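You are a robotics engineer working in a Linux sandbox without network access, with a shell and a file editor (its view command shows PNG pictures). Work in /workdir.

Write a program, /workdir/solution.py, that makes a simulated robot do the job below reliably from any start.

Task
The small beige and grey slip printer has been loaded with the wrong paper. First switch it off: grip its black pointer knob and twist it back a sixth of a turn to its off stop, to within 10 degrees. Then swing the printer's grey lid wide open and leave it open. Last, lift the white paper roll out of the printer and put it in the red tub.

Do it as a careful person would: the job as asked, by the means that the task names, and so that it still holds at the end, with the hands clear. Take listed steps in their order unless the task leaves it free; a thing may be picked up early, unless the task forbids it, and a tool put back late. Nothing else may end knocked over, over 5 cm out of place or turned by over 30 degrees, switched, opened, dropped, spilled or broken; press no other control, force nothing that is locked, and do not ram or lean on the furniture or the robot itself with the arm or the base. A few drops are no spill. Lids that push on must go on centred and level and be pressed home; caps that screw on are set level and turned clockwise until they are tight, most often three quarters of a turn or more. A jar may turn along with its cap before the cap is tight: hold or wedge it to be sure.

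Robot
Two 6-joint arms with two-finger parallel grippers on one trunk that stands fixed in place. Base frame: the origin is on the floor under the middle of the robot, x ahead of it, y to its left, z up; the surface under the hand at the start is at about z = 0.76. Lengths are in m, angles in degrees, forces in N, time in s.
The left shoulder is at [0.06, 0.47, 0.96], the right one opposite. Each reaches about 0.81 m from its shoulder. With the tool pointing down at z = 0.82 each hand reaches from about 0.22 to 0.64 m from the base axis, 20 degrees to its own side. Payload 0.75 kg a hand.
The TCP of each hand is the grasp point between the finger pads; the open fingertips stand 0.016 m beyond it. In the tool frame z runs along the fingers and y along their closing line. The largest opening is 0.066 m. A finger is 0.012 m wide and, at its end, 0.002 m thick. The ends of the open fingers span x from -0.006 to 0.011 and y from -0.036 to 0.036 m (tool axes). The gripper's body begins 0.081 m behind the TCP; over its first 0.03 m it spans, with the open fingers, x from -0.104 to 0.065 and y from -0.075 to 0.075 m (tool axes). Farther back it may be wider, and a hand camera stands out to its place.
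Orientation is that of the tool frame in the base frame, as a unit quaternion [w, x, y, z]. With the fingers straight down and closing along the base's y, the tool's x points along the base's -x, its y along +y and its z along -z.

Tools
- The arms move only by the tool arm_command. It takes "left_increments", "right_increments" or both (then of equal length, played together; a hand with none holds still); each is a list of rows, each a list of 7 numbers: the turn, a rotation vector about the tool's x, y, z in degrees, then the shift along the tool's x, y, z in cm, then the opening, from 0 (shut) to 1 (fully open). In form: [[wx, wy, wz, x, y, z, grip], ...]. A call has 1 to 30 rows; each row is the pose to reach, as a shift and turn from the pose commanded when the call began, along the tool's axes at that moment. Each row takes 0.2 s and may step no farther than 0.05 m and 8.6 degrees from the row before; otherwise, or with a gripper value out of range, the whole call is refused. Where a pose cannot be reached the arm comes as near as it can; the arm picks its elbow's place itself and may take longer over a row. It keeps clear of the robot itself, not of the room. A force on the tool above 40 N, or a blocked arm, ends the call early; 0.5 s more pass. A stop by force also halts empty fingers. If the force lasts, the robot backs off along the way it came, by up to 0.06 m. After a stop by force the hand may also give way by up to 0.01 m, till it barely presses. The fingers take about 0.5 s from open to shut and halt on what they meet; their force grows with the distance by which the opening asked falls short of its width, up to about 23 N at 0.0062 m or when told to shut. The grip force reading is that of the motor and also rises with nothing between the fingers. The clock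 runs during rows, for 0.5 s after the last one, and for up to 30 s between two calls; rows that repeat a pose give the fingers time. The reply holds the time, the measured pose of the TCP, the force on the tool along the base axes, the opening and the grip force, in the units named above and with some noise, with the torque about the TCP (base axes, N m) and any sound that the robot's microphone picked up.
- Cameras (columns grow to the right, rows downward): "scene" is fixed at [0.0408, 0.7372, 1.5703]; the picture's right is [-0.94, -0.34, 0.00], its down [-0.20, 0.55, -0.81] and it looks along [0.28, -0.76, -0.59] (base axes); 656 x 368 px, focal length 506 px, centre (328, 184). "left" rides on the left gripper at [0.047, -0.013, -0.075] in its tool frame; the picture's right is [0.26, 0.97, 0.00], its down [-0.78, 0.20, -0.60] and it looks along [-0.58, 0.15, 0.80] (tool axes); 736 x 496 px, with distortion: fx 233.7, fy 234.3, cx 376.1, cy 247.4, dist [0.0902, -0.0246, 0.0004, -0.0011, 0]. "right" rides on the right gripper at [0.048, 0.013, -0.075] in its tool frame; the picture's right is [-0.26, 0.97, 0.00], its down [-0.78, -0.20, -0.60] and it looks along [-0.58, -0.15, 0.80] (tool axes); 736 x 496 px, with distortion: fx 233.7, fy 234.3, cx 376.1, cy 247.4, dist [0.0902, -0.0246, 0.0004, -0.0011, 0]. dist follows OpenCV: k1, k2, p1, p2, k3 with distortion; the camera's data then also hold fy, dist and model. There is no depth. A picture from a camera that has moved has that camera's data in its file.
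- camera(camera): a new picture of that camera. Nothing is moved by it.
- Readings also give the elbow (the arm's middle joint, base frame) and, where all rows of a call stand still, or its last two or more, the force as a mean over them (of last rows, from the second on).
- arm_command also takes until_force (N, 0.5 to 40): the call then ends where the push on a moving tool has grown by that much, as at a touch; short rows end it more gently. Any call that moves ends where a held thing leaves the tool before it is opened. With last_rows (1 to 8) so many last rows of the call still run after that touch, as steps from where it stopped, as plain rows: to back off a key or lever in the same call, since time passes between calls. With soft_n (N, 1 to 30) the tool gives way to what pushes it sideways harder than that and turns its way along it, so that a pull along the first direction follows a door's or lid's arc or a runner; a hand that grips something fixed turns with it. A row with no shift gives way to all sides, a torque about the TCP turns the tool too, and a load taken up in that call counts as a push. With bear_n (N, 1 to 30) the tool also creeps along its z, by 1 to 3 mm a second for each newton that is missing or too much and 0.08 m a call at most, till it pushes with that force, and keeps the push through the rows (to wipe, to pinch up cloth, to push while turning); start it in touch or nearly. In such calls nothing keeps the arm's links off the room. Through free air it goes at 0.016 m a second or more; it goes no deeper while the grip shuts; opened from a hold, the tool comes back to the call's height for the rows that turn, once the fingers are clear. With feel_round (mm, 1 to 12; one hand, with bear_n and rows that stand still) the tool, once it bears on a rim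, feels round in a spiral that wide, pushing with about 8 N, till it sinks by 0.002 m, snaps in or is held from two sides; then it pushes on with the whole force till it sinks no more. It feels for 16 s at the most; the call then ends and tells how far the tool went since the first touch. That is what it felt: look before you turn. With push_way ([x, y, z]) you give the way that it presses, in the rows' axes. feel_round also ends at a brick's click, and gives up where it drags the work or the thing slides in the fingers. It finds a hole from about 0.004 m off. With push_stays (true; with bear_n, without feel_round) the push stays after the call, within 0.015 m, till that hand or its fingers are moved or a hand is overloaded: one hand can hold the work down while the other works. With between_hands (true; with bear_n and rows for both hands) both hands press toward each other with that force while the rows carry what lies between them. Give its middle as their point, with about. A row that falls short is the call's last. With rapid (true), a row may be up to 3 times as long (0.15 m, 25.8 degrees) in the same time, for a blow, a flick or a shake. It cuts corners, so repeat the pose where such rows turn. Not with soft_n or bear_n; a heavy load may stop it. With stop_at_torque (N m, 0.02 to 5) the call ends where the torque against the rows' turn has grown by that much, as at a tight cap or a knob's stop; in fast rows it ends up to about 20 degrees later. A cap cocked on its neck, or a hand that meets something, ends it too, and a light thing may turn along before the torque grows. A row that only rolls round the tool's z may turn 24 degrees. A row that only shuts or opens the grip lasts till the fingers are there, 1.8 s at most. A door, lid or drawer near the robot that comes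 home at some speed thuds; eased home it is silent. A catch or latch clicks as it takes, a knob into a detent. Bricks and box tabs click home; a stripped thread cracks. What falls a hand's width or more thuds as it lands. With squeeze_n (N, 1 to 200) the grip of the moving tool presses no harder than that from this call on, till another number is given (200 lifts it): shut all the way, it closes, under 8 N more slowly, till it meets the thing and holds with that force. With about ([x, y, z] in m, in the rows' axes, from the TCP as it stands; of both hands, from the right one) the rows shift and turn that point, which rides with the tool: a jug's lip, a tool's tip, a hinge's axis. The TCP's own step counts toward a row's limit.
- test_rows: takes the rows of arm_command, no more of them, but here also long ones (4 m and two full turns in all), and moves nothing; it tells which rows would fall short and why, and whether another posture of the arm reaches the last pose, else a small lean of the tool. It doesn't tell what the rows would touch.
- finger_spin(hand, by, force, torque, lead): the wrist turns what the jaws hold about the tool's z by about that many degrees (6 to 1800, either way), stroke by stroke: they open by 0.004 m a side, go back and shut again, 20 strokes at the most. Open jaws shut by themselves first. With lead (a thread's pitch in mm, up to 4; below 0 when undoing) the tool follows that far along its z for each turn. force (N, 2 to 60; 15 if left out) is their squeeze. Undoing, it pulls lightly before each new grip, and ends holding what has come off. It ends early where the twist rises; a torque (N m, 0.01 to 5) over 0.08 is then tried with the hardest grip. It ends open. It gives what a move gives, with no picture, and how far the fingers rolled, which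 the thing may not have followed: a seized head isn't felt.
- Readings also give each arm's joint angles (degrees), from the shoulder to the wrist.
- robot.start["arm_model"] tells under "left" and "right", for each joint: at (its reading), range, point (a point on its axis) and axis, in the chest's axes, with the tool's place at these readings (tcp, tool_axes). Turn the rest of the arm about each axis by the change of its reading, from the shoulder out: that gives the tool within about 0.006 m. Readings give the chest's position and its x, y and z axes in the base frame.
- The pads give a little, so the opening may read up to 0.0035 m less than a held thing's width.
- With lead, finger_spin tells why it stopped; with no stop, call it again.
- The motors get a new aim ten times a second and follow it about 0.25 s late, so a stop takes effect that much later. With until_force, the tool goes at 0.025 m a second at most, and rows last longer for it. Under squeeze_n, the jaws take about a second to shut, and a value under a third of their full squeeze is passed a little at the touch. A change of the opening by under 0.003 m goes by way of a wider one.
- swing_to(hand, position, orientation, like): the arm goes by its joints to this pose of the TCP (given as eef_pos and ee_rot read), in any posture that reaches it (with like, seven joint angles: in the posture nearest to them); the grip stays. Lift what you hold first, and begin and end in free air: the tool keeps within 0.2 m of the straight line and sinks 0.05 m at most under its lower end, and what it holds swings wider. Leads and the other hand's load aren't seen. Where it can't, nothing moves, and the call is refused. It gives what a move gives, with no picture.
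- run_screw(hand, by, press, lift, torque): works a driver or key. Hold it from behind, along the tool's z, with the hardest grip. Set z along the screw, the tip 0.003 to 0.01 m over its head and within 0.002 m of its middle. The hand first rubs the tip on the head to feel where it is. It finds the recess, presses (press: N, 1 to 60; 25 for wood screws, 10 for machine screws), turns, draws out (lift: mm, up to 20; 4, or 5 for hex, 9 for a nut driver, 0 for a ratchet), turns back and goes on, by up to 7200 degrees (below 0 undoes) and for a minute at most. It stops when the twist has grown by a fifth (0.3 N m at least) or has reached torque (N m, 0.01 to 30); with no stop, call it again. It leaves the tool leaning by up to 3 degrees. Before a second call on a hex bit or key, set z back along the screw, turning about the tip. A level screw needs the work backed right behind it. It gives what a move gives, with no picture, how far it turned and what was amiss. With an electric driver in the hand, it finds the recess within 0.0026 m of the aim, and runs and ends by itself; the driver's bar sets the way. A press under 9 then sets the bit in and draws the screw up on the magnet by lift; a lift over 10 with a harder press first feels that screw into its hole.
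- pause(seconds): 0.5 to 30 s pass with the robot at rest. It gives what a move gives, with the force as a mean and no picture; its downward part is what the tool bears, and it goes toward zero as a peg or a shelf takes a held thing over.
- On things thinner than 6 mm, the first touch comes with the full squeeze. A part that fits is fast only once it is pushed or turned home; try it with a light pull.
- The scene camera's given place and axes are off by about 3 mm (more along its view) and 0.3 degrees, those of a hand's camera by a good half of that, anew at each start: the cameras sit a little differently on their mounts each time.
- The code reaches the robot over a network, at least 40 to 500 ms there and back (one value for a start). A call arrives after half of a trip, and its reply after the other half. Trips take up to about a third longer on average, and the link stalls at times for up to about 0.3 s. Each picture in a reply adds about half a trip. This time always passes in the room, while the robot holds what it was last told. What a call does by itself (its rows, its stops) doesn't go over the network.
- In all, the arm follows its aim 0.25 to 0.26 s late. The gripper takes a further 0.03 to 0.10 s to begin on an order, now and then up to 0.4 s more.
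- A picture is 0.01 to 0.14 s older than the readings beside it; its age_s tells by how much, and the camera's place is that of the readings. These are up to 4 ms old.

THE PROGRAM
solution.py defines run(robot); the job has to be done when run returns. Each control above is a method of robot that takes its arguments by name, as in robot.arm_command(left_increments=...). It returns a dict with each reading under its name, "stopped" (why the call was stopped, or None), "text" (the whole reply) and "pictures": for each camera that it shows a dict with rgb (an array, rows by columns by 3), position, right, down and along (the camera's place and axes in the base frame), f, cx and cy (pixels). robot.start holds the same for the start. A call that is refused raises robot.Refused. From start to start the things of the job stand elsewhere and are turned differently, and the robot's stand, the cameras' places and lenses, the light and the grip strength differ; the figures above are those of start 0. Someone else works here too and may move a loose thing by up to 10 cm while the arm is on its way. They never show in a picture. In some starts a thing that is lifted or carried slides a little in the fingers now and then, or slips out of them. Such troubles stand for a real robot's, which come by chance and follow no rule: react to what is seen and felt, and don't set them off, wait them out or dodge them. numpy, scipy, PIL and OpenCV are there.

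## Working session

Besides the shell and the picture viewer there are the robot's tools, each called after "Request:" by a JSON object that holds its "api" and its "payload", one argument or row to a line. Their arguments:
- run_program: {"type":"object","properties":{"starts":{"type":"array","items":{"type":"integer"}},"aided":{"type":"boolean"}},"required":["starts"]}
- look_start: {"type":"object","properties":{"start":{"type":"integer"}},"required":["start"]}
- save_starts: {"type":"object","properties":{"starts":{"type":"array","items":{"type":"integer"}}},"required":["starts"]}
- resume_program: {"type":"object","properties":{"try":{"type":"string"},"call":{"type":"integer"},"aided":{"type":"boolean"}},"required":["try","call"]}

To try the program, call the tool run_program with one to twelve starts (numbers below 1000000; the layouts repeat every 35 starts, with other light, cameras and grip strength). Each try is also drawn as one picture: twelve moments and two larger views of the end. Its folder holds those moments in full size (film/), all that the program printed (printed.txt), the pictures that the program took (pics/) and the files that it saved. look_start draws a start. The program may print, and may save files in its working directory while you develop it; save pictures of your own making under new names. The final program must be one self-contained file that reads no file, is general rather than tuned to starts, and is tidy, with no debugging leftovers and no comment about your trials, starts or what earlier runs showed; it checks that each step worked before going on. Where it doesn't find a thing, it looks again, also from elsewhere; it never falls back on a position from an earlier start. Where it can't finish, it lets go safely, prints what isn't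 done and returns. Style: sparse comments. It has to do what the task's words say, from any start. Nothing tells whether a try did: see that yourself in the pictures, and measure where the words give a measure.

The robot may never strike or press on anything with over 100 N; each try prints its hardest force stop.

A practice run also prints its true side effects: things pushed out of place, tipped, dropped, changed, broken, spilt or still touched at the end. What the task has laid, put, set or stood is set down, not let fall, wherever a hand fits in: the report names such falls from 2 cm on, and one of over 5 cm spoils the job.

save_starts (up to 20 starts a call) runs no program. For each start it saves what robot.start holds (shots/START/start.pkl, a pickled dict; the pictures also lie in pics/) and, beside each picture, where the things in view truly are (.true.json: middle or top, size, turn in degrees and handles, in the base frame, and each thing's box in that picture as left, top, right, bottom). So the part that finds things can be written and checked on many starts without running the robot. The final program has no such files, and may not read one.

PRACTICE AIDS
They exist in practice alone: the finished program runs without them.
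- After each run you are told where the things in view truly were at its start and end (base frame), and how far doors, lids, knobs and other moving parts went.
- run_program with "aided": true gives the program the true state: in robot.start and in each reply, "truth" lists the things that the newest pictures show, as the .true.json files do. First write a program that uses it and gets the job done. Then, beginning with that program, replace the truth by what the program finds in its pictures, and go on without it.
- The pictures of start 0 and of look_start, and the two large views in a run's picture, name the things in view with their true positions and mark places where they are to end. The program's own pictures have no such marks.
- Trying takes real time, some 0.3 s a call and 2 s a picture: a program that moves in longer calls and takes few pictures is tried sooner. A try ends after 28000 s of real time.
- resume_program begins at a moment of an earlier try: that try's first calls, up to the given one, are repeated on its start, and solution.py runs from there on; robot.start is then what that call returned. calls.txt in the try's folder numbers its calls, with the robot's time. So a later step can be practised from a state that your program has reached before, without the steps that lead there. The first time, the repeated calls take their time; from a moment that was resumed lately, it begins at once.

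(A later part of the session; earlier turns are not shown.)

```bash
cd /workdir; ls; ls dev runs; cat dev/base0.py dev/vis0.py dev/mid0.py dev/kin0.py
```

```text
dev
pics
runs
shots
solution.py
start0
dev:
ba0.py
base0.py
crop.py
crops.png
fing.py
kin0.py
lay.py
lib0.py
logsheet.py
mid0.py
rights.png
sc0.png
sc1.png
sc2.png
sheet.py
t1.py
t2.py
t3.py
t4.py
v.png
vis0.py
zoom.py

runs:
004_start4
005_start4
006_start0
006_start12
006_start16
006_start2
006_start22
006_start29
import pickle
import numpy as np
from scipy.spatial.transform import Rotation as Rot

DOWN = np.diag([-1.0, 1.0, -1.0])
def rot(axis, deg):
    return Rot.from_euler(axis, deg, degrees=True).as_matrix()
def q2m(q):
    return Rot.from_quat([q[1], q[2], q[3], q[0]]).as_matrix()
def m2q(R):
    x, y, z, w = Rot.from_matrix(R).as_quat()
    return [w, x, y, z]
LOG = []
def save():
    pickle.dump(LOG, open('log.pkl', 'wb'))
class Arm:
    def __init__(s, robot, side):
        s.robot, s.side = robot, side
        s.take(robot.start)
        s.p, s.R, s.grip = s.rp.copy(), s.rR.copy(), 1.0
    def take(s, r):
        s.r = r
        s.rp = np.array(r[s.side + '_eef_pos']); s.rR = q2m(r[s.side + '_ee_rot'])
        s.gap = r[s.side + '_finger_gap']; s.force = np.array(r[s.side + '_force'])
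    def play(s, poses, **kw):
        for k in range(0, len(poses), 30):
            rows = []
            for p, R, g in poses[k:k + 30]:
                rows.append([*Rot.from_matrix(s.R.T @ R).as_rotvec(degrees=True), *(100 * s.R.T @ (p - s.p)), g])
            r = s.robot.arm_command(**{s.side + '_increments': [[float(x) for x in w] for w in rows]}, **kw)
            s.take(r)
            s.p, s.R, s.grip = np.array(p), R, g
            print(s.side, 't', r['time_s'], 'cmd', s.p.round(4), 'err mm', (1000 * (s.rp - s.p)).round(1), 'deg', Rot.from_matrix(s.rR @ s.R.T).as_rotvec(degrees=True).round(1),
                  'F', s.force, 'T', r[s.side + '_torque'], 'gap', s.gap, r[s.side + '_finger_force'], 'q', r[s.side + '_joint angles'], r['stopped'], list(r.get('pictures', {})))
            if r['stopped']:
                print(r['text'])
                s.p, s.R = s.rp.copy(), s.rR.copy()
                return r
        return r
    def move(s, p=None, R=None, grip=None, step=0.03, turn=7.0, hold=0, **kw):
        p = s.p if p is None else np.array(p, float); R = s.R if R is None else R
        g = s.grip if grip is None else grip
        w = Rot.from_matrix(s.R.T @ R).as_rotvec()
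        n = int(max(1, np.ceil(np.linalg.norm(p - s.p) / step), np.ceil(np.degrees(np.linalg.norm(w)) / turn)))
        poses = [(s.p + (p - s.p) * i / n, s.R @ Rot.from_rotvec(w * i / n).as_matrix(), g) for i in range(1, n + 1)]
        return s.play(poses + poses[-1:] * hold, **kw)
    def look(s, cam=None, tag=''):
        r = s.robot.camera(camera=cam or s.side)
        LOG.append(dict(r, tag=tag, cmd=(s.p, s.R)))
        return r
def truth(r, name):
    for t in r['truth']:
        if t['name'] == name: return t
import cv2
import numpy as np
from scipy.spatial.transform import Rotation as Rot

def pose(R=np.eye(3), p=(0, 0, 0)):
    T = np.eye(4); T[:3, :3] = R; T[:3, 3] = p
    return T
def apply(T, X):
    return np.asarray(X, float) @ T[:3, :3].T + T[:3, 3]
def twist(v):
    return pose(Rot.from_rotvec(v[:3]).as_matrix(), v[3:6])
inv = np.linalg.inv

class View:
    def __init__(s, pic):
        s.rgb = pic['rgb']
        s.img = cv2.GaussianBlur(pic['rgb'].astype(np.float32), (0, 0), 0.7)
        u, _, vt = np.linalg.svd(np.stack([pic['right'], pic['down'], pic['along']], 1))
        s.T = pose(u @ vt, pic['position'])
        s.f = np.array([pic['f'], pic.get('fy', pic['f'])]); s.c = np.array([pic['cx'], pic['cy']])
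        s.dist = np.array(pic.get('dist', np.zeros(5)), float)
        s.free = np.ones(s.rgb.shape[:2], np.uint8)
    def project(s, X):
        c = apply(inv(s.T), X); z = np.maximum(c[..., 2], 1e-4)
        x, y = c[..., 0] / z, c[..., 1] / z
        k1, k2, p1, p2, k3 = s.dist
        r = np.minimum(x * x + y * y, 3.9); g = 1 + r * (k1 + r * (k2 + r * k3))
        return s.c + s.f * np.stack([x * g + 2 * p1 * x * y + p2 * (r + 2 * x * x), y * g + p1 * (r + 2 * y * y) + 2 * p2 * x * y], -1)
    def ray(s, uv):
        K = np.array([[s.f[0], 0, s.c[0]], [0, s.f[1], s.c[1]], [0, 0, 1]])
        x = cv2.undistortPoints(np.array(uv, float).reshape(-1, 1, 2), K, s.dist)[:, 0]
        return np.c_[x, np.ones(len(x))] @ s.T[:3, :3].T
def sample(img, uv):
    uv = np.clip(uv, -9, 9999).astype(np.float32)
    return cv2.remap(img, uv[..., 0], uv[..., 1], cv2.INTER_LINEAR)

def line(a, b, sign=0, step=0.004, trim=0.003):
    a, b = np.array(a, float), np.array(b, float); L = np.linalg.norm(b - a); d = (b - a) / L
    t = np.linspace(trim, L - trim, max(2, int(L / step)))
    return np.c_[a + t[:, None] * d, np.tile(d, (len(t), 1)), np.full(len(t), sign)]

def seek(view, T, E, reach):
    uv = view.project(apply(T, E[:, :3]))
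    t = view.project(apply(T, E[:, :3] + 1e-3 * E[:, 3:6])) - uv
    t /= np.linalg.norm(t, axis=1, keepdims=True) + 1e-9
    n = np.c_[-t[:, 1], t[:, 0]]
    k = np.arange(-reach - 1.5, reach + 1.6, 0.5)
    g = uv[:, None] + k[None, :, None] * n[:, None]
    prof = sum(sample(view.img, g + a * t[:, None]) for a in (-1.5, 0, 1.5)) / 3
    free = sample(view.free, g) > 0
    d = prof[:, 4:] - prof[:, :-4]; k = k[2:-2]
    mag = np.where(E[:, 6:7] == 0, np.linalg.norm(d, axis=2) / 1.73, E[:, 6:7] * d.mean(2))
    peak = (mag[:, 1:-1] >= mag[:, 2:]) & (mag[:, 1:-1] > mag[:, :-2]) & free[:, :-6] & free[:, 6:]
    score = np.where(peak, np.sqrt(np.maximum(mag[:, 1:-1], 0)), 0) * np.exp(-0.5 * (k[1:-1] / reach) ** 2)
    j = score.argmax(1) + 1; i = np.arange(len(E))
    a, b, c = mag[i, j - 1], mag[i, j], mag[i, j + 1]
    off = k[j] + 0.25 * np.clip((a - c) / np.minimum(a - 2 * b + c, -1e-6), -1, 1)
    seen = free[:, free.shape[1] // 2]
    return uv + off[:, None] * n, n, seen, seen & (score.max(1) > 0) & (b > 7)

def fit(view, T0, E, sigma, reaches=(10, 7, 4, 3, 2), start=None):
    """Pose near T0 that lays the model edges on the picture's edges."""
    v = np.zeros(6) if start is None else np.array(start, float); W = np.diag(1 / np.array(sigma) ** 2)
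    at = lambda v: view.project(apply(T0 @ twist(v), E[:, :3]))
    for reach in reaches:
        uv, n, seen, ok = seek(view, T0 @ twist(v), E, reach)
        for it in range(4):
            p = at(v); r = ((uv - p) * n).sum(1)
            J = np.stack([((at(v + 1e-5 * e) - p) * n).sum(1) / 1e-5 for e in np.eye(6)], 1)
            w = ok / (1 + (r / (reach * (0.6, 0.4, 0.25, 0.25)[it])) ** 2)
            H = J.T @ (w[:, None] * J) / 2 + W
            v = v + np.linalg.solve(H, J.T @ (w * r) / 2 - W @ v)
    r = ((uv - at(v)) * n).sum(1)
    good = ok & (np.abs(r) < 1.0)
    return T0 @ twist(v), good, seen, v, r

X0, X1, HW = -0.030, 0.043, 0.06
LX0, LX1, LZ = 0.046, 0.14, 0.010
def printer_edges(eye, lid=True):
    c = [(X0, -HW, 0), (X1, -HW, 0), (X1, HW, 0), (X0, HW, 0)]
    E = [line(c[i], c[(i + 1) % 4], -1, 0.003) for i in range(4)]
    if lid:
        c = [(LX0, -HW, LZ), (LX1, -HW, LZ), (LX1, HW, LZ), (LX0, HW, LZ)]
        E += [line(c[i], c[i + 1], 0, 0.005) for i in range(3)]
    return np.vstack(E)
def draw(view, items, s=2):
    im = cv2.resize(view.rgb, None, fx=s, fy=s, interpolation=cv2.INTER_CUBIC)
    for X, col in items:
        for u in view.project(X).reshape(-1, 2):
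            if np.abs(u).max() < 5000: cv2.circle(im, tuple(int(round(16 * ((a + .5) * s - .5))) for a in u), 18, col, -1, cv2.LINE_AA, 4)
    return im
np.set_printoptions(suppress=True, linewidth=200)
MOUNT = pose(Rot.from_rotvec([-25.674, -33.380, 100.820], degrees=True).as_matrix(), [.04715, .0126, -.0743])
Lf = [[0.0116, -0.0724, -0.0204], [0.0084, -0.0336, 0.0191], [-0.0009, -0.0331, 0.0176], [-0.038, -0.0491, -0.0434]]
Rf = [[0.0124, 0.0645, -0.0204], [0.0088, 0.0335, 0.0191], [-0.0002, 0.0327, 0.0176], [-0.0417, 0.0457, -0.0434]]
FE = np.vstack([line(Lf[i], Lf[i + 1], -1, .0015, .001) for i in range(3)] + [line(Rf[i], Rf[i + 1], 1, .0015, .001) for i in range(3)])
def fmask(view, mount, gap):
    T = view.T; view.T = mount; m = np.ones(view.rgb.shape[:2], np.uint8)
    for s in (-1, 1):
        P = np.array([(.023, .05, -.05), (.024, .03, -.042), (.022, .018, -.035), (.0088, .001, .019), (-.0005, 0, .0178), (-.021, .004, -.056), (-.022, .005, -.075), (.015, .05, -.075)])
        P = np.vstack([np.linspace(a, b, 6) for a, b in zip(P[:-1], P[1:])])
        P = (P + [0, gap / 2, 0]) * [1, s, 1]
        cv2.fillPoly(m, [view.project(P).clip(-3000, 3000).round().astype(np.int32)], 0)
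    view.T = T; view.free = cv2.erode(m, np.ones((7, 7), np.uint8), borderValue=0)
def hand(point, yaw=0, pitch=0, roll=0, tip=(0.004, 0, 0.016)):
    R = rot('z', yaw) @ rot('y', pitch) @ rot('x', roll) @ DOWN
    return pose(R, np.array(point) - R @ tip)
class Job:
    def __init__(s, robot):
        s.robot = robot; s.A = Arm(robot, 'right'); s.L = Arm(robot, 'left'); s.mount = None
    def look(s, lid=True, tag=''):
        r = s.A.look(tag=tag); w = View(r['pictures']['right']); tool = w.T @ inv(MOUNT)
        if s.mount is None:
            w.T = MOUNT
            T, good, seen, x, res = fit(w, np.eye(4), FE, [1e-5] * 3 + [.003] * 3, (12, 8, 5, 3, 2))
            s.mount = inv(T) @ MOUNT; print('mount', x[3:].round(4), good.mean())
        w.T = tool @ s.mount; fmask(w, s.mount, s.A.gap)
        T, good, seen, x, res = fit(w, s.P, printer_edges(None, lid), [.06] * 3 + [.01] * 3, (14, 10, 7, 4, 3, 2))
        if good.sum() > .75 * seen.sum(): s.P = T
        rel = inv(s.P) @ tool
        LOG[-1].update(P=s.P, mount=s.mount, gap=s.A.gap, reading=s.A.r)
        print(' LOOK', len(LOG) - 1, tag, np.degrees(x[:3]).round(2), (x[3:] * 1000).round(1), good.sum(), seen.sum(), 'P', s.P[:3, 3].round(4), Rot.from_matrix(s.P[:3, :3]).as_rotvec(degrees=True).round(1), 'tip', (1000 * apply(rel, (.004, 0, .016))).round(1), 'tool-read', (1000 * (tool[:3, 3] - s.A.rp)).round(1))
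        s.tell(r)
    def tell(s, r):
        print('   TRUTH', [(t['name'][-6:], t.get('now'), t.get('centre')) for t in r.get('truth', []) if t['name'] in ('printer lid', 'printer power switch', 'paper roll')])
    def go(s, T, grip=None, n=3, tol=0.001, **kw):
        A = s.A; T = s.P @ T; p, R = T[:3, 3], T[:3, :3]
        near = np.linalg.norm(p - A.rp) < 0.06
        A.move(p + (A.p - A.rp) * 0.5 * near, R, grip, hold=1, **kw)
        for i in range(n):
            e = p - A.rp; print('   off', (1000 * e).round(1))
            if np.linalg.norm(e) < tol: break
            A.move(A.p + e, hold=1)
def lidpt(deg, p=(0.05, 0, 0.0175)):
    H = np.array([.14, 0, -.022])
    return H + rot('y', deg) @ (np.array(p) - H)
import numpy as np
from scipy.spatial.transform import Rotation as Rot
class Chain:
    def __init__(s, start, side):
        m = start['arm_model'][side]
        s.use = [i for i, a in enumerate(m['axis']) if np.linalg.norm(a) > 0.5]
        C = np.array(start['chest position'])
        s.at = np.radians(m['at'])[s.use]; s.range = np.radians(m['range'])[s.use]
        s.point = np.array(m['point'])[s.use] + C
        a = np.array(m['axis'])[s.use]; s.axis = a / np.linalg.norm(a, axis=1, keepdims=True)
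        s.home = np.eye(4); s.home[:3, :3] = Rot.from_matrix(np.array(m['tool_axes']).T).as_matrix(); s.home[:3, 3] = m['tcp'] + C
    def fk(s, q):
        R, p, A, P = np.eye(3), np.zeros(3), [], []
        for Q, a, c in zip(Rot.from_rotvec(s.axis * (q - s.at)[:, None]).as_matrix(), s.axis, s.point):
            A.append(R @ a); P.append(R @ c + p)
            R, p = R @ Q, p + R @ (c - Q @ c)
        T = np.eye(4); T[:3, :3] = R; T[:3, 3] = p; T = T @ s.home
        return T, np.vstack([np.array(A).T, np.cross(A, T[:3, 3] - P).T])
    def ik(s, T, q):
        q = np.array(q)
        for i in range(60):
            F, J = s.fk(q)
            e = np.r_[Rot.from_matrix(T[:3, :3] @ F[:3, :3].T).as_rotvec(), T[:3, 3] - F[:3, 3]]
            if np.abs(e).max() < 2e-5: return q, True
            d = np.linalg.solve(J.T @ J + 1e-5 * np.eye(6), J.T @ e)
            q = np.clip(q + d * min(1, 0.3 / np.abs(d).max()), s.range[:, 0], s.range[:, 1])
        return q, False
```

```bash
cd /workdir; cat dev/sheet.py dev/logsheet.py dev/zoom.py dev/lay.py; echo ------; cat shots/4/pics/*scene.true.json | head -c 5000; ls shots/4 shots/4/pics
```

```text
import sys,glob
from PIL import Image,ImageDraw
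def sheet(files,out,cols=3,w=None,labels=None):
    ims=[Image.open(f).convert('RGB') if isinstance(f,str) else Image.fromarray(f) for f in files]
    w=w or ims[0].width; h=max(int(i.height*w/i.width) for i in ims)
    W=Image.new('RGB',(w*cols,h*((len(ims)+cols-1)//cols)))
    for k,i in enumerate(ims):
        i=i.resize((w,int(i.height*w/i.width)),Image.LANCZOS)
        t=labels[k] if labels else (files[k][-34:] if isinstance(files[k],str) else str(k))
        d=ImageDraw.Draw(i); d.rectangle((0,0,6*len(t)+4,12),fill=(0,0,0)); d.text((2,0),t,fill=(255,255,0))
        W.paste(i,(w*(k%cols),h*(k//cols)))
    W.save(out)
if __name__=='__main__':
    sheet(sys.argv[4:],sys.argv[1],int(sys.argv[2]),int(sys.argv[3]))
import sys,pickle; sys.path.insert(0,'/workdir/dev')
from sheet import sheet
L=pickle.load(open(sys.argv[1]+'/log.pkl','rb'))
ks=[int(k) for k in sys.argv[4:]] or range(len(L))
sheet([list(L[k]['pictures'].values())[0]['rgb'] for k in ks],'/workdir/dev/v.png',int(sys.argv[2]),int(sys.argv[3]),[f"{k} {L[k].get('tag','')}" for k in ks])
import sys
from PIL import Image,ImageDraw
import numpy as np
def zoom(f,box,s,gamma=1.0,grid=20):
    im=Image.open(f).convert('RGB') if isinstance(f,str) else Image.fromarray(f)
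    i=im.crop(box).resize(((box[2]-box[0])*s,(box[3]-box[1])*s),Image.BICUBIC)
    if gamma!=1: i=Image.fromarray((255*(np.array(i)/255.)**gamma).astype('uint8'))
    d=ImageDraw.Draw(i)
    for x in range(-(-box[0]//grid)*grid,box[2],grid):
        X=(x-box[0]+.5)*s; d.line((X,0,X,6),fill='yellow'); d.text((X+1,6),str(x),fill='yellow')
        for y in range(-(-box[1]//grid)*grid,box[3],grid):
            Y=(y-box[1]+.5)*s; d.ellipse((X-1,Y-1,X+1,Y+1),fill='magenta')
    for y in range(-(-box[1]//grid)*grid,box[3],grid):
        Y=(y-box[1]+.5)*s; d.line((0,Y,6,Y),fill='yellow'); d.text((8,Y-5),str(y),fill='yellow')
    return i
def tile(ims,out,cols=2):
    w=max(i.width for i in ims);h=max(i.height for i in ims)
    W=Image.new('RGB',(w*cols,h*((len(ims)+cols-1)//cols)))
    for k,i in enumerate(ims): W.paste(i,(w*(k%cols),h*(k//cols)))
    W.save(out)
import pickle,json,numpy as np
from PIL import Image
def things(i):
    T={}
    for c in ['scene','left','right']:
        for t in json.load(open(f'shots/{i}/pics/000_{c}.true.json'))['things']:
            T.setdefault(t['name']+('_top' if 'top' in t else ''),[])
            t={k:v for k,v in t.items() if k!='box'}
            if t not in T[t['name']+('_top' if 'top' in t else '')]: T[t['name']+('_top' if 'top' in t else '')].append(t)
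    return T
if __name__=='__main__':
  seen={}
  for i in range(35):
    T=things(i)
    s=pickle.load(open(f'shots/{i}/start.pkl','rb'))
    tb=T.get('rejects tub_top',[{}])[0]
    print(i,s['left_eef_pos'],s['right_eef_pos'],s['chest position'],'lid',T['printer lid'][0]['pivot'],T['printer lid'][0]['axis'],'tub',tb.get('top'),tb.get('yaw'), 'cart', max([(t['centre'][1],t['centre'][0],t['foot_top_z'][1]) for t in T.get('battery carton',[])],default=None))
    for n in T:
        if n not in seen: seen[n]=(i,T[n][0])
  for n in seen: print(seen[n])
  for k in range(3):
    W=Image.new('RGB',(656*3,368*4))
    for j in range(12):
        i=k*12+j
        if i<35: W.paste(Image.open(f'shots/{i}/pics/000_scene.png').resize((656,368)),(656*(j%3),368*(j//3)))
    W.save(f'dev/sc{k}.png')
------
{"time_s": 0.0, "things": [{"name": "printer power switch", "centre": [0.35, -0.07, 0.851], "handles": [[0.35, -0.07, 0.858]], "moves": "turns", "axis": [0.0, 0.0, -1.0], "pivot": [0.35, -0.07, 0.842], "now": 60.0, "shut_open": [0.0, 60.0], "box": [348, 272, 365, 292]}, {"name": "printer lid", "centre": [0.446, -0.1, 0.845], "handles": [[0.4, -0.1, 0.86]], "moves": "turns", "axis": [0.0, 1.0, 0.0], "pivot": [0.49, -0.1, 0.82], "now": -0.0, "shut_open": [0.0, 100.0], "box": [256, 247, 337, 336]}, {"name": "paper roll", "centre": [0.43, -0.1, 0.806], "size": [0.058, 0.068, 0.068], "yaw": -90.0, "tilt": 9, "foot_top_z": [0.767, 0.844]}, {"name": "rejects tub", "top": [0.29, -0.317, 0.763], "size": [0.097, 0.122], "yaw": -72.0}, {"name": "dust flap", "centre": [0.485, -0.568, 0.955], "handles": [[0.491, -0.568, 0.955]], "moves": "turns", "axis": [0.0, 0.0, 1.0], "pivot": [0.476, -0.568, 0.955], "now": 89.3, "shut_open": [0.0, 150.0], "box": [197, 73, 206, 78]}, {"name": "print key", "centre":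 [0.35, -0.13, 0.844], "handles": [[0.35, -0.13, 0.845]], "moves": "slides", "axis": [0.0, 0.0, -1.0], "now": -0.0, "shut_open": [0.0, 0.002], "box": [336, 250, 349, 262]}, {"name": "dust flap", "centre": [0.496, -0.57, 0.935], "handles": [[0.502, -0.571, 0.934]], "moves": "turns", "axis": [0.0, 0.0, 1.0], "pivot": [0.487, -0.568, 0.934], "now": 77.0, "shut_open": [0.0, 150.0], "box": [194, 82, 203, 88]}, {"name": "battery carton", "centre": [0.377, -0.622, 0.954], "size": [0.109, 0.198, 0.02], "yaw": -90.0, "tilt": 0, "foot_top_z": [0.944, 0.964], "box": [196, 31, 298, 80]}, {"name": "battery carton", "centre": [0.39, -0.625, 0.934], "size": [0.109, 0.198, 0.02], "yaw": -88.0, "tilt": 0, "foot_top_z": [0.923, 0.944], "box": [197, 53, 294, 89]}, {"name": "slip printer", "centre": [0.373, -0.1, 0.803], "size": [0.12, 0.235, 0.086], "yaw": -90.0, "tilt": 0, "foot_top_z": [0.76, 0.845], "box": [258, 239, 408, 353]}, {"name": "rejects tub", "centre": [0.29, -0.317, 0.785], "size": [0.125, 0.15, 0.05], "yaw": -72.0, "tilt": 0, "foot_top_z": [0.76, 0.81], "box": [290, 156, 379, 231]}, {"name": "carton lid", "centre": [0.486, -0.621, 0.946], "handles": [[0.494, -0.621, 0.947]], "moves": "turns", "axis": [-0.01, 1.0, 0.0], "pivot": [0.478, -0.621, 0.945], "now": 81.9, "shut_open": [0.0, 175.0], "box": [189, 53, 206, 80]}, {"name": "slip printer plug", "centre": [0.543, 0.085, 0.845], "size": [0.036, 0.04, 0.043], "yaw": -90.0, "tilt": 90, "foot_top_z": [0.825, 0.865]}, {"name": "tuck tongue", "centre": [0.501, -0.621, 0.95], "handles": [[0.505, -0.621, 0.952]], "moves": "turns", "axis": [-0.01, 1.0, 0.0], "pivot": [0.494, -0.621, 0.947], "now": 75.4, "shut_open": [-20.0, 90.0], "box": [184, 53, 197, 79]}, {"name": "battery carton", "centre": [0.385, -0.641, 0.913], "size": [0.109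, 0.198, 0.02], "yaw": -90.0, "tilt": 0, "foot_top_z": [0.903, 0.923], "box": [204, 69, 295, 92]}, {"name": "dust flap", "centre": [0.502, -0.59, 0.894], "handles": [[0.508, -0.591, 0.893]], "moves": "turns", "axis": [0.0, 0.0, 1.0], "pivot": [0.493, -0.587, 0.893], "now": 83.3, "shut_open": [0.0, 150.0], "box": [193, 94, 202, 99]}]}shots/4:
pics
start.pkl

shots/4/pics:
000_left.json
000_left.png
000_left.true.json
000_right.json
000_right.png
000_right.true.json
000_scene.json
000_scene.png
000_scene.true.json
```

```bash
cd /workdir; cat solution.py | tail -60; python dev/logsheet.py runs/005_start4 3 640 0 9 10 20 32 33 35 36; python - <<'E'
import pickle
L=pickle.load(open('/workdir/runs/005_start4/log.pkl','rb'))
for i,l in enumerate(L): print(i,l.get('tag'),list(l['pictures']))
E
```

```text
MOUNT = pose(Rot.from_rotvec([-25.674, -33.380, 100.820], degrees=True).as_matrix(), [.04715, .0126, -.0743])
Lf = [[0.0116, -0.0724, -0.0204], [0.0084, -0.0336, 0.0191], [-0.0009, -0.0331, 0.0176], [-0.038, -0.0491, -0.0434]]
Rf = [[0.0124, 0.0645, -0.0204], [0.0088, 0.0335, 0.0191], [-0.0002, 0.0327, 0.0176], [-0.0417, 0.0457, -0.0434]]
FE = np.vstack([line(Lf[i], Lf[i + 1], -1, .0015, .001) for i in range(3)] + [line(Rf[i], Rf[i + 1], 1, .0015, .001) for i in range(3)])
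def fmask(view, mount, gap):
    T = view.T; view.T = mount; m = np.ones(view.rgb.shape[:2], np.uint8)
    for s in (-1, 1):
        P = np.array([(.023, .05, -.05), (.024, .03, -.042), (.022, .018, -.035), (.0088, .001, .019), (-.0005, 0, .0178), (-.021, .004, -.056), (-.022, .005, -.075), (.015, .05, -.075)])
        P = np.vstack([np.linspace(a, b, 6) for a, b in zip(P[:-1], P[1:])])
        P = (P + [0, gap / 2, 0]) * [1, s, 1]
        cv2.fillPoly(m, [view.project(P).clip(-3000, 3000).round().astype(np.int32)], 0)
    view.T = T; view.free = cv2.erode(m, np.ones((7, 7), np.uint8), borderValue=0)
def hand(point, yaw=0, pitch=0, roll=0, tip=(0.004, 0, 0.016)):
    R = rot('z', yaw) @ rot('y', pitch) @ rot('x', roll) @ DOWN
    return pose(R, np.array(point) - R @ tip)
class Job:
    def __init__(s, robot):
        s.robot = robot; s.A = Arm(robot, 'right'); s.L = Arm(robot, 'left'); s.mount = None
    def look(s, lid=True, tag=''):
        r = s.A.look(tag=tag); w = View(r['pictures']['right']); tool = w.T @ inv(MOUNT)
        if s.mount is None:
            w.T = MOUNT
            T, good, seen, x, res = fit(w, np.eye(4), FE, [1e-5] * 3 + [.003] * 3, (12, 8, 5, 3, 2))
            s.mount = inv(T) @ MOUNT; print('mount', x[3:].round(4), good.mean())
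        w.T = tool @ s.mount; fmask(w, s.mount, s.A.gap)
        T, good, seen, x, res = fit(w, s.P, printer_edges(None, lid), [.06] * 3 + [.01] * 3, (14, 10, 7, 4, 3, 2))
        if good.sum() > .75 * seen.sum(): s.P = T
        rel = inv(s.P) @ tool
        LOG[-1].update(P=s.P, mount=s.mount, gap=s.A.gap, reading=s.A.r)
        print(' LOOK', len(LOG) - 1, tag, np.degrees(x[:3]).round(2), (x[3:] * 1000).round(1), good.sum(), seen.sum(), 'P', s.P[:3, 3].round(4), Rot.from_matrix(s.P[:3, :3]).as_rotvec(degrees=True).round(1), 'tip', (1000 * apply(rel, (.004, 0, .016))).round(1), 'tool-read', (1000 * (tool[:3, 3] - s.A.rp)).round(1))
        s.tell(r)
    def tell(s, r):
        print('   TRUTH', [(t['name'][-6:], t.get('now'), t.get('centre')) for t in r.get('truth', []) if t['name'] in ('printer lid', 'printer power switch', 'paper roll')])
    def go(s, T, grip=None, n=3, tol=0.001, **kw):
        A = s.A; T = s.P @ T; p, R = T[:3, 3], T[:3, :3]
        near = np.linalg.norm(p - A.rp) < 0.06
        A.move(p + (A.p - A.rp) * 0.5 * near, R, grip, hold=1, **kw)
        for i in range(n):
            e = p - A.rp; print('   off', (1000 * e).round(1))
            if np.linalg.norm(e) < tol: break
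            A.move(A.p + e, hold=1)
def lidpt(deg, p=(0.05, 0, 0.0175)):
    H = np.array([.14, 0, -.022])
    return H + rot('y', deg) @ (np.array(p) - H)
def run(robot):
    J = Job(robot); A = J.A
    J.P = pose(p=np.array(truth(robot.start, 'printer lid')['pivot']) - [.14, 0, -.022])
    J.L.move([0.26, J.L.p[1], 1.15]); J.L.move([0.26, 0.4, 1.15])
    for p, yaw, pitch in [((-.02, 0, .16), 0, -10), ((0, 0, .09), 0, 0), ((0, .03, .06), -60, 0), ((0, .03, .06), 0, 0), ((0, .03, .07), 60, 0), ((0.02, 0, .06), 0, -20), ((0.03, 0, .12), 0, -20),
                          ((-.06, 0, .09), 0, -25), ((-.02, -.1, .1), 30, 0), ((0, -.2, .1), 60, -10), ((0, -.2, .05), 60, -10), ((-.08, -.2, .1), 20, 0)]:
        T = J.P @ hand(p, yaw, pitch)
        A.move(T[:3, 3], T[:3, :3], hold=1); A.look(); LOG[-1].update(reading=A.r)
    T = J.P @ hand((0.08, 0, .07), 0, -20)
    A.move(T[:3, 3], T[:3, :3], hold=1)
    for k in range(3):
        for sg in (1, 1, 1, 1, -1, -1, -1, -1):
            A.move(A.p + 0.01 * sg * np.eye(3)[2 - k], hold=1)
    for k in range(3): A.move(hold=5)
    pickle.dump(MOVES, open('moves.pkl', 'wb'))
    save()
0  ['right']
1 hover ['right']
2 down ['right']
3 grip ['right']
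4 turn ['right']
5 turn ['right']
6 turn ['right']
7 turn ['right']
8 turn ['right']
9 opened ['right']
10 after ['right']
11 lid hover ['right']
12 lid down ['right']
13 lid grip ['right']
14 arc ['right']
15  ['scene']
16 arc ['right']
17  ['scene']
18 arc ['right']
19  ['scene']
20 released ['right']
21  ['scene']
22 lid grip ['right']
23 arc ['right']
24  ['scene']
25 arc ['right']
26  ['scene']
27 arc ['right']
28  ['scene']
29 released ['right']
30  ['scene']
31  ['right']
32  ['right']
33  ['right']
34  ['scene']
35  ['right']
36  ['scene']
```

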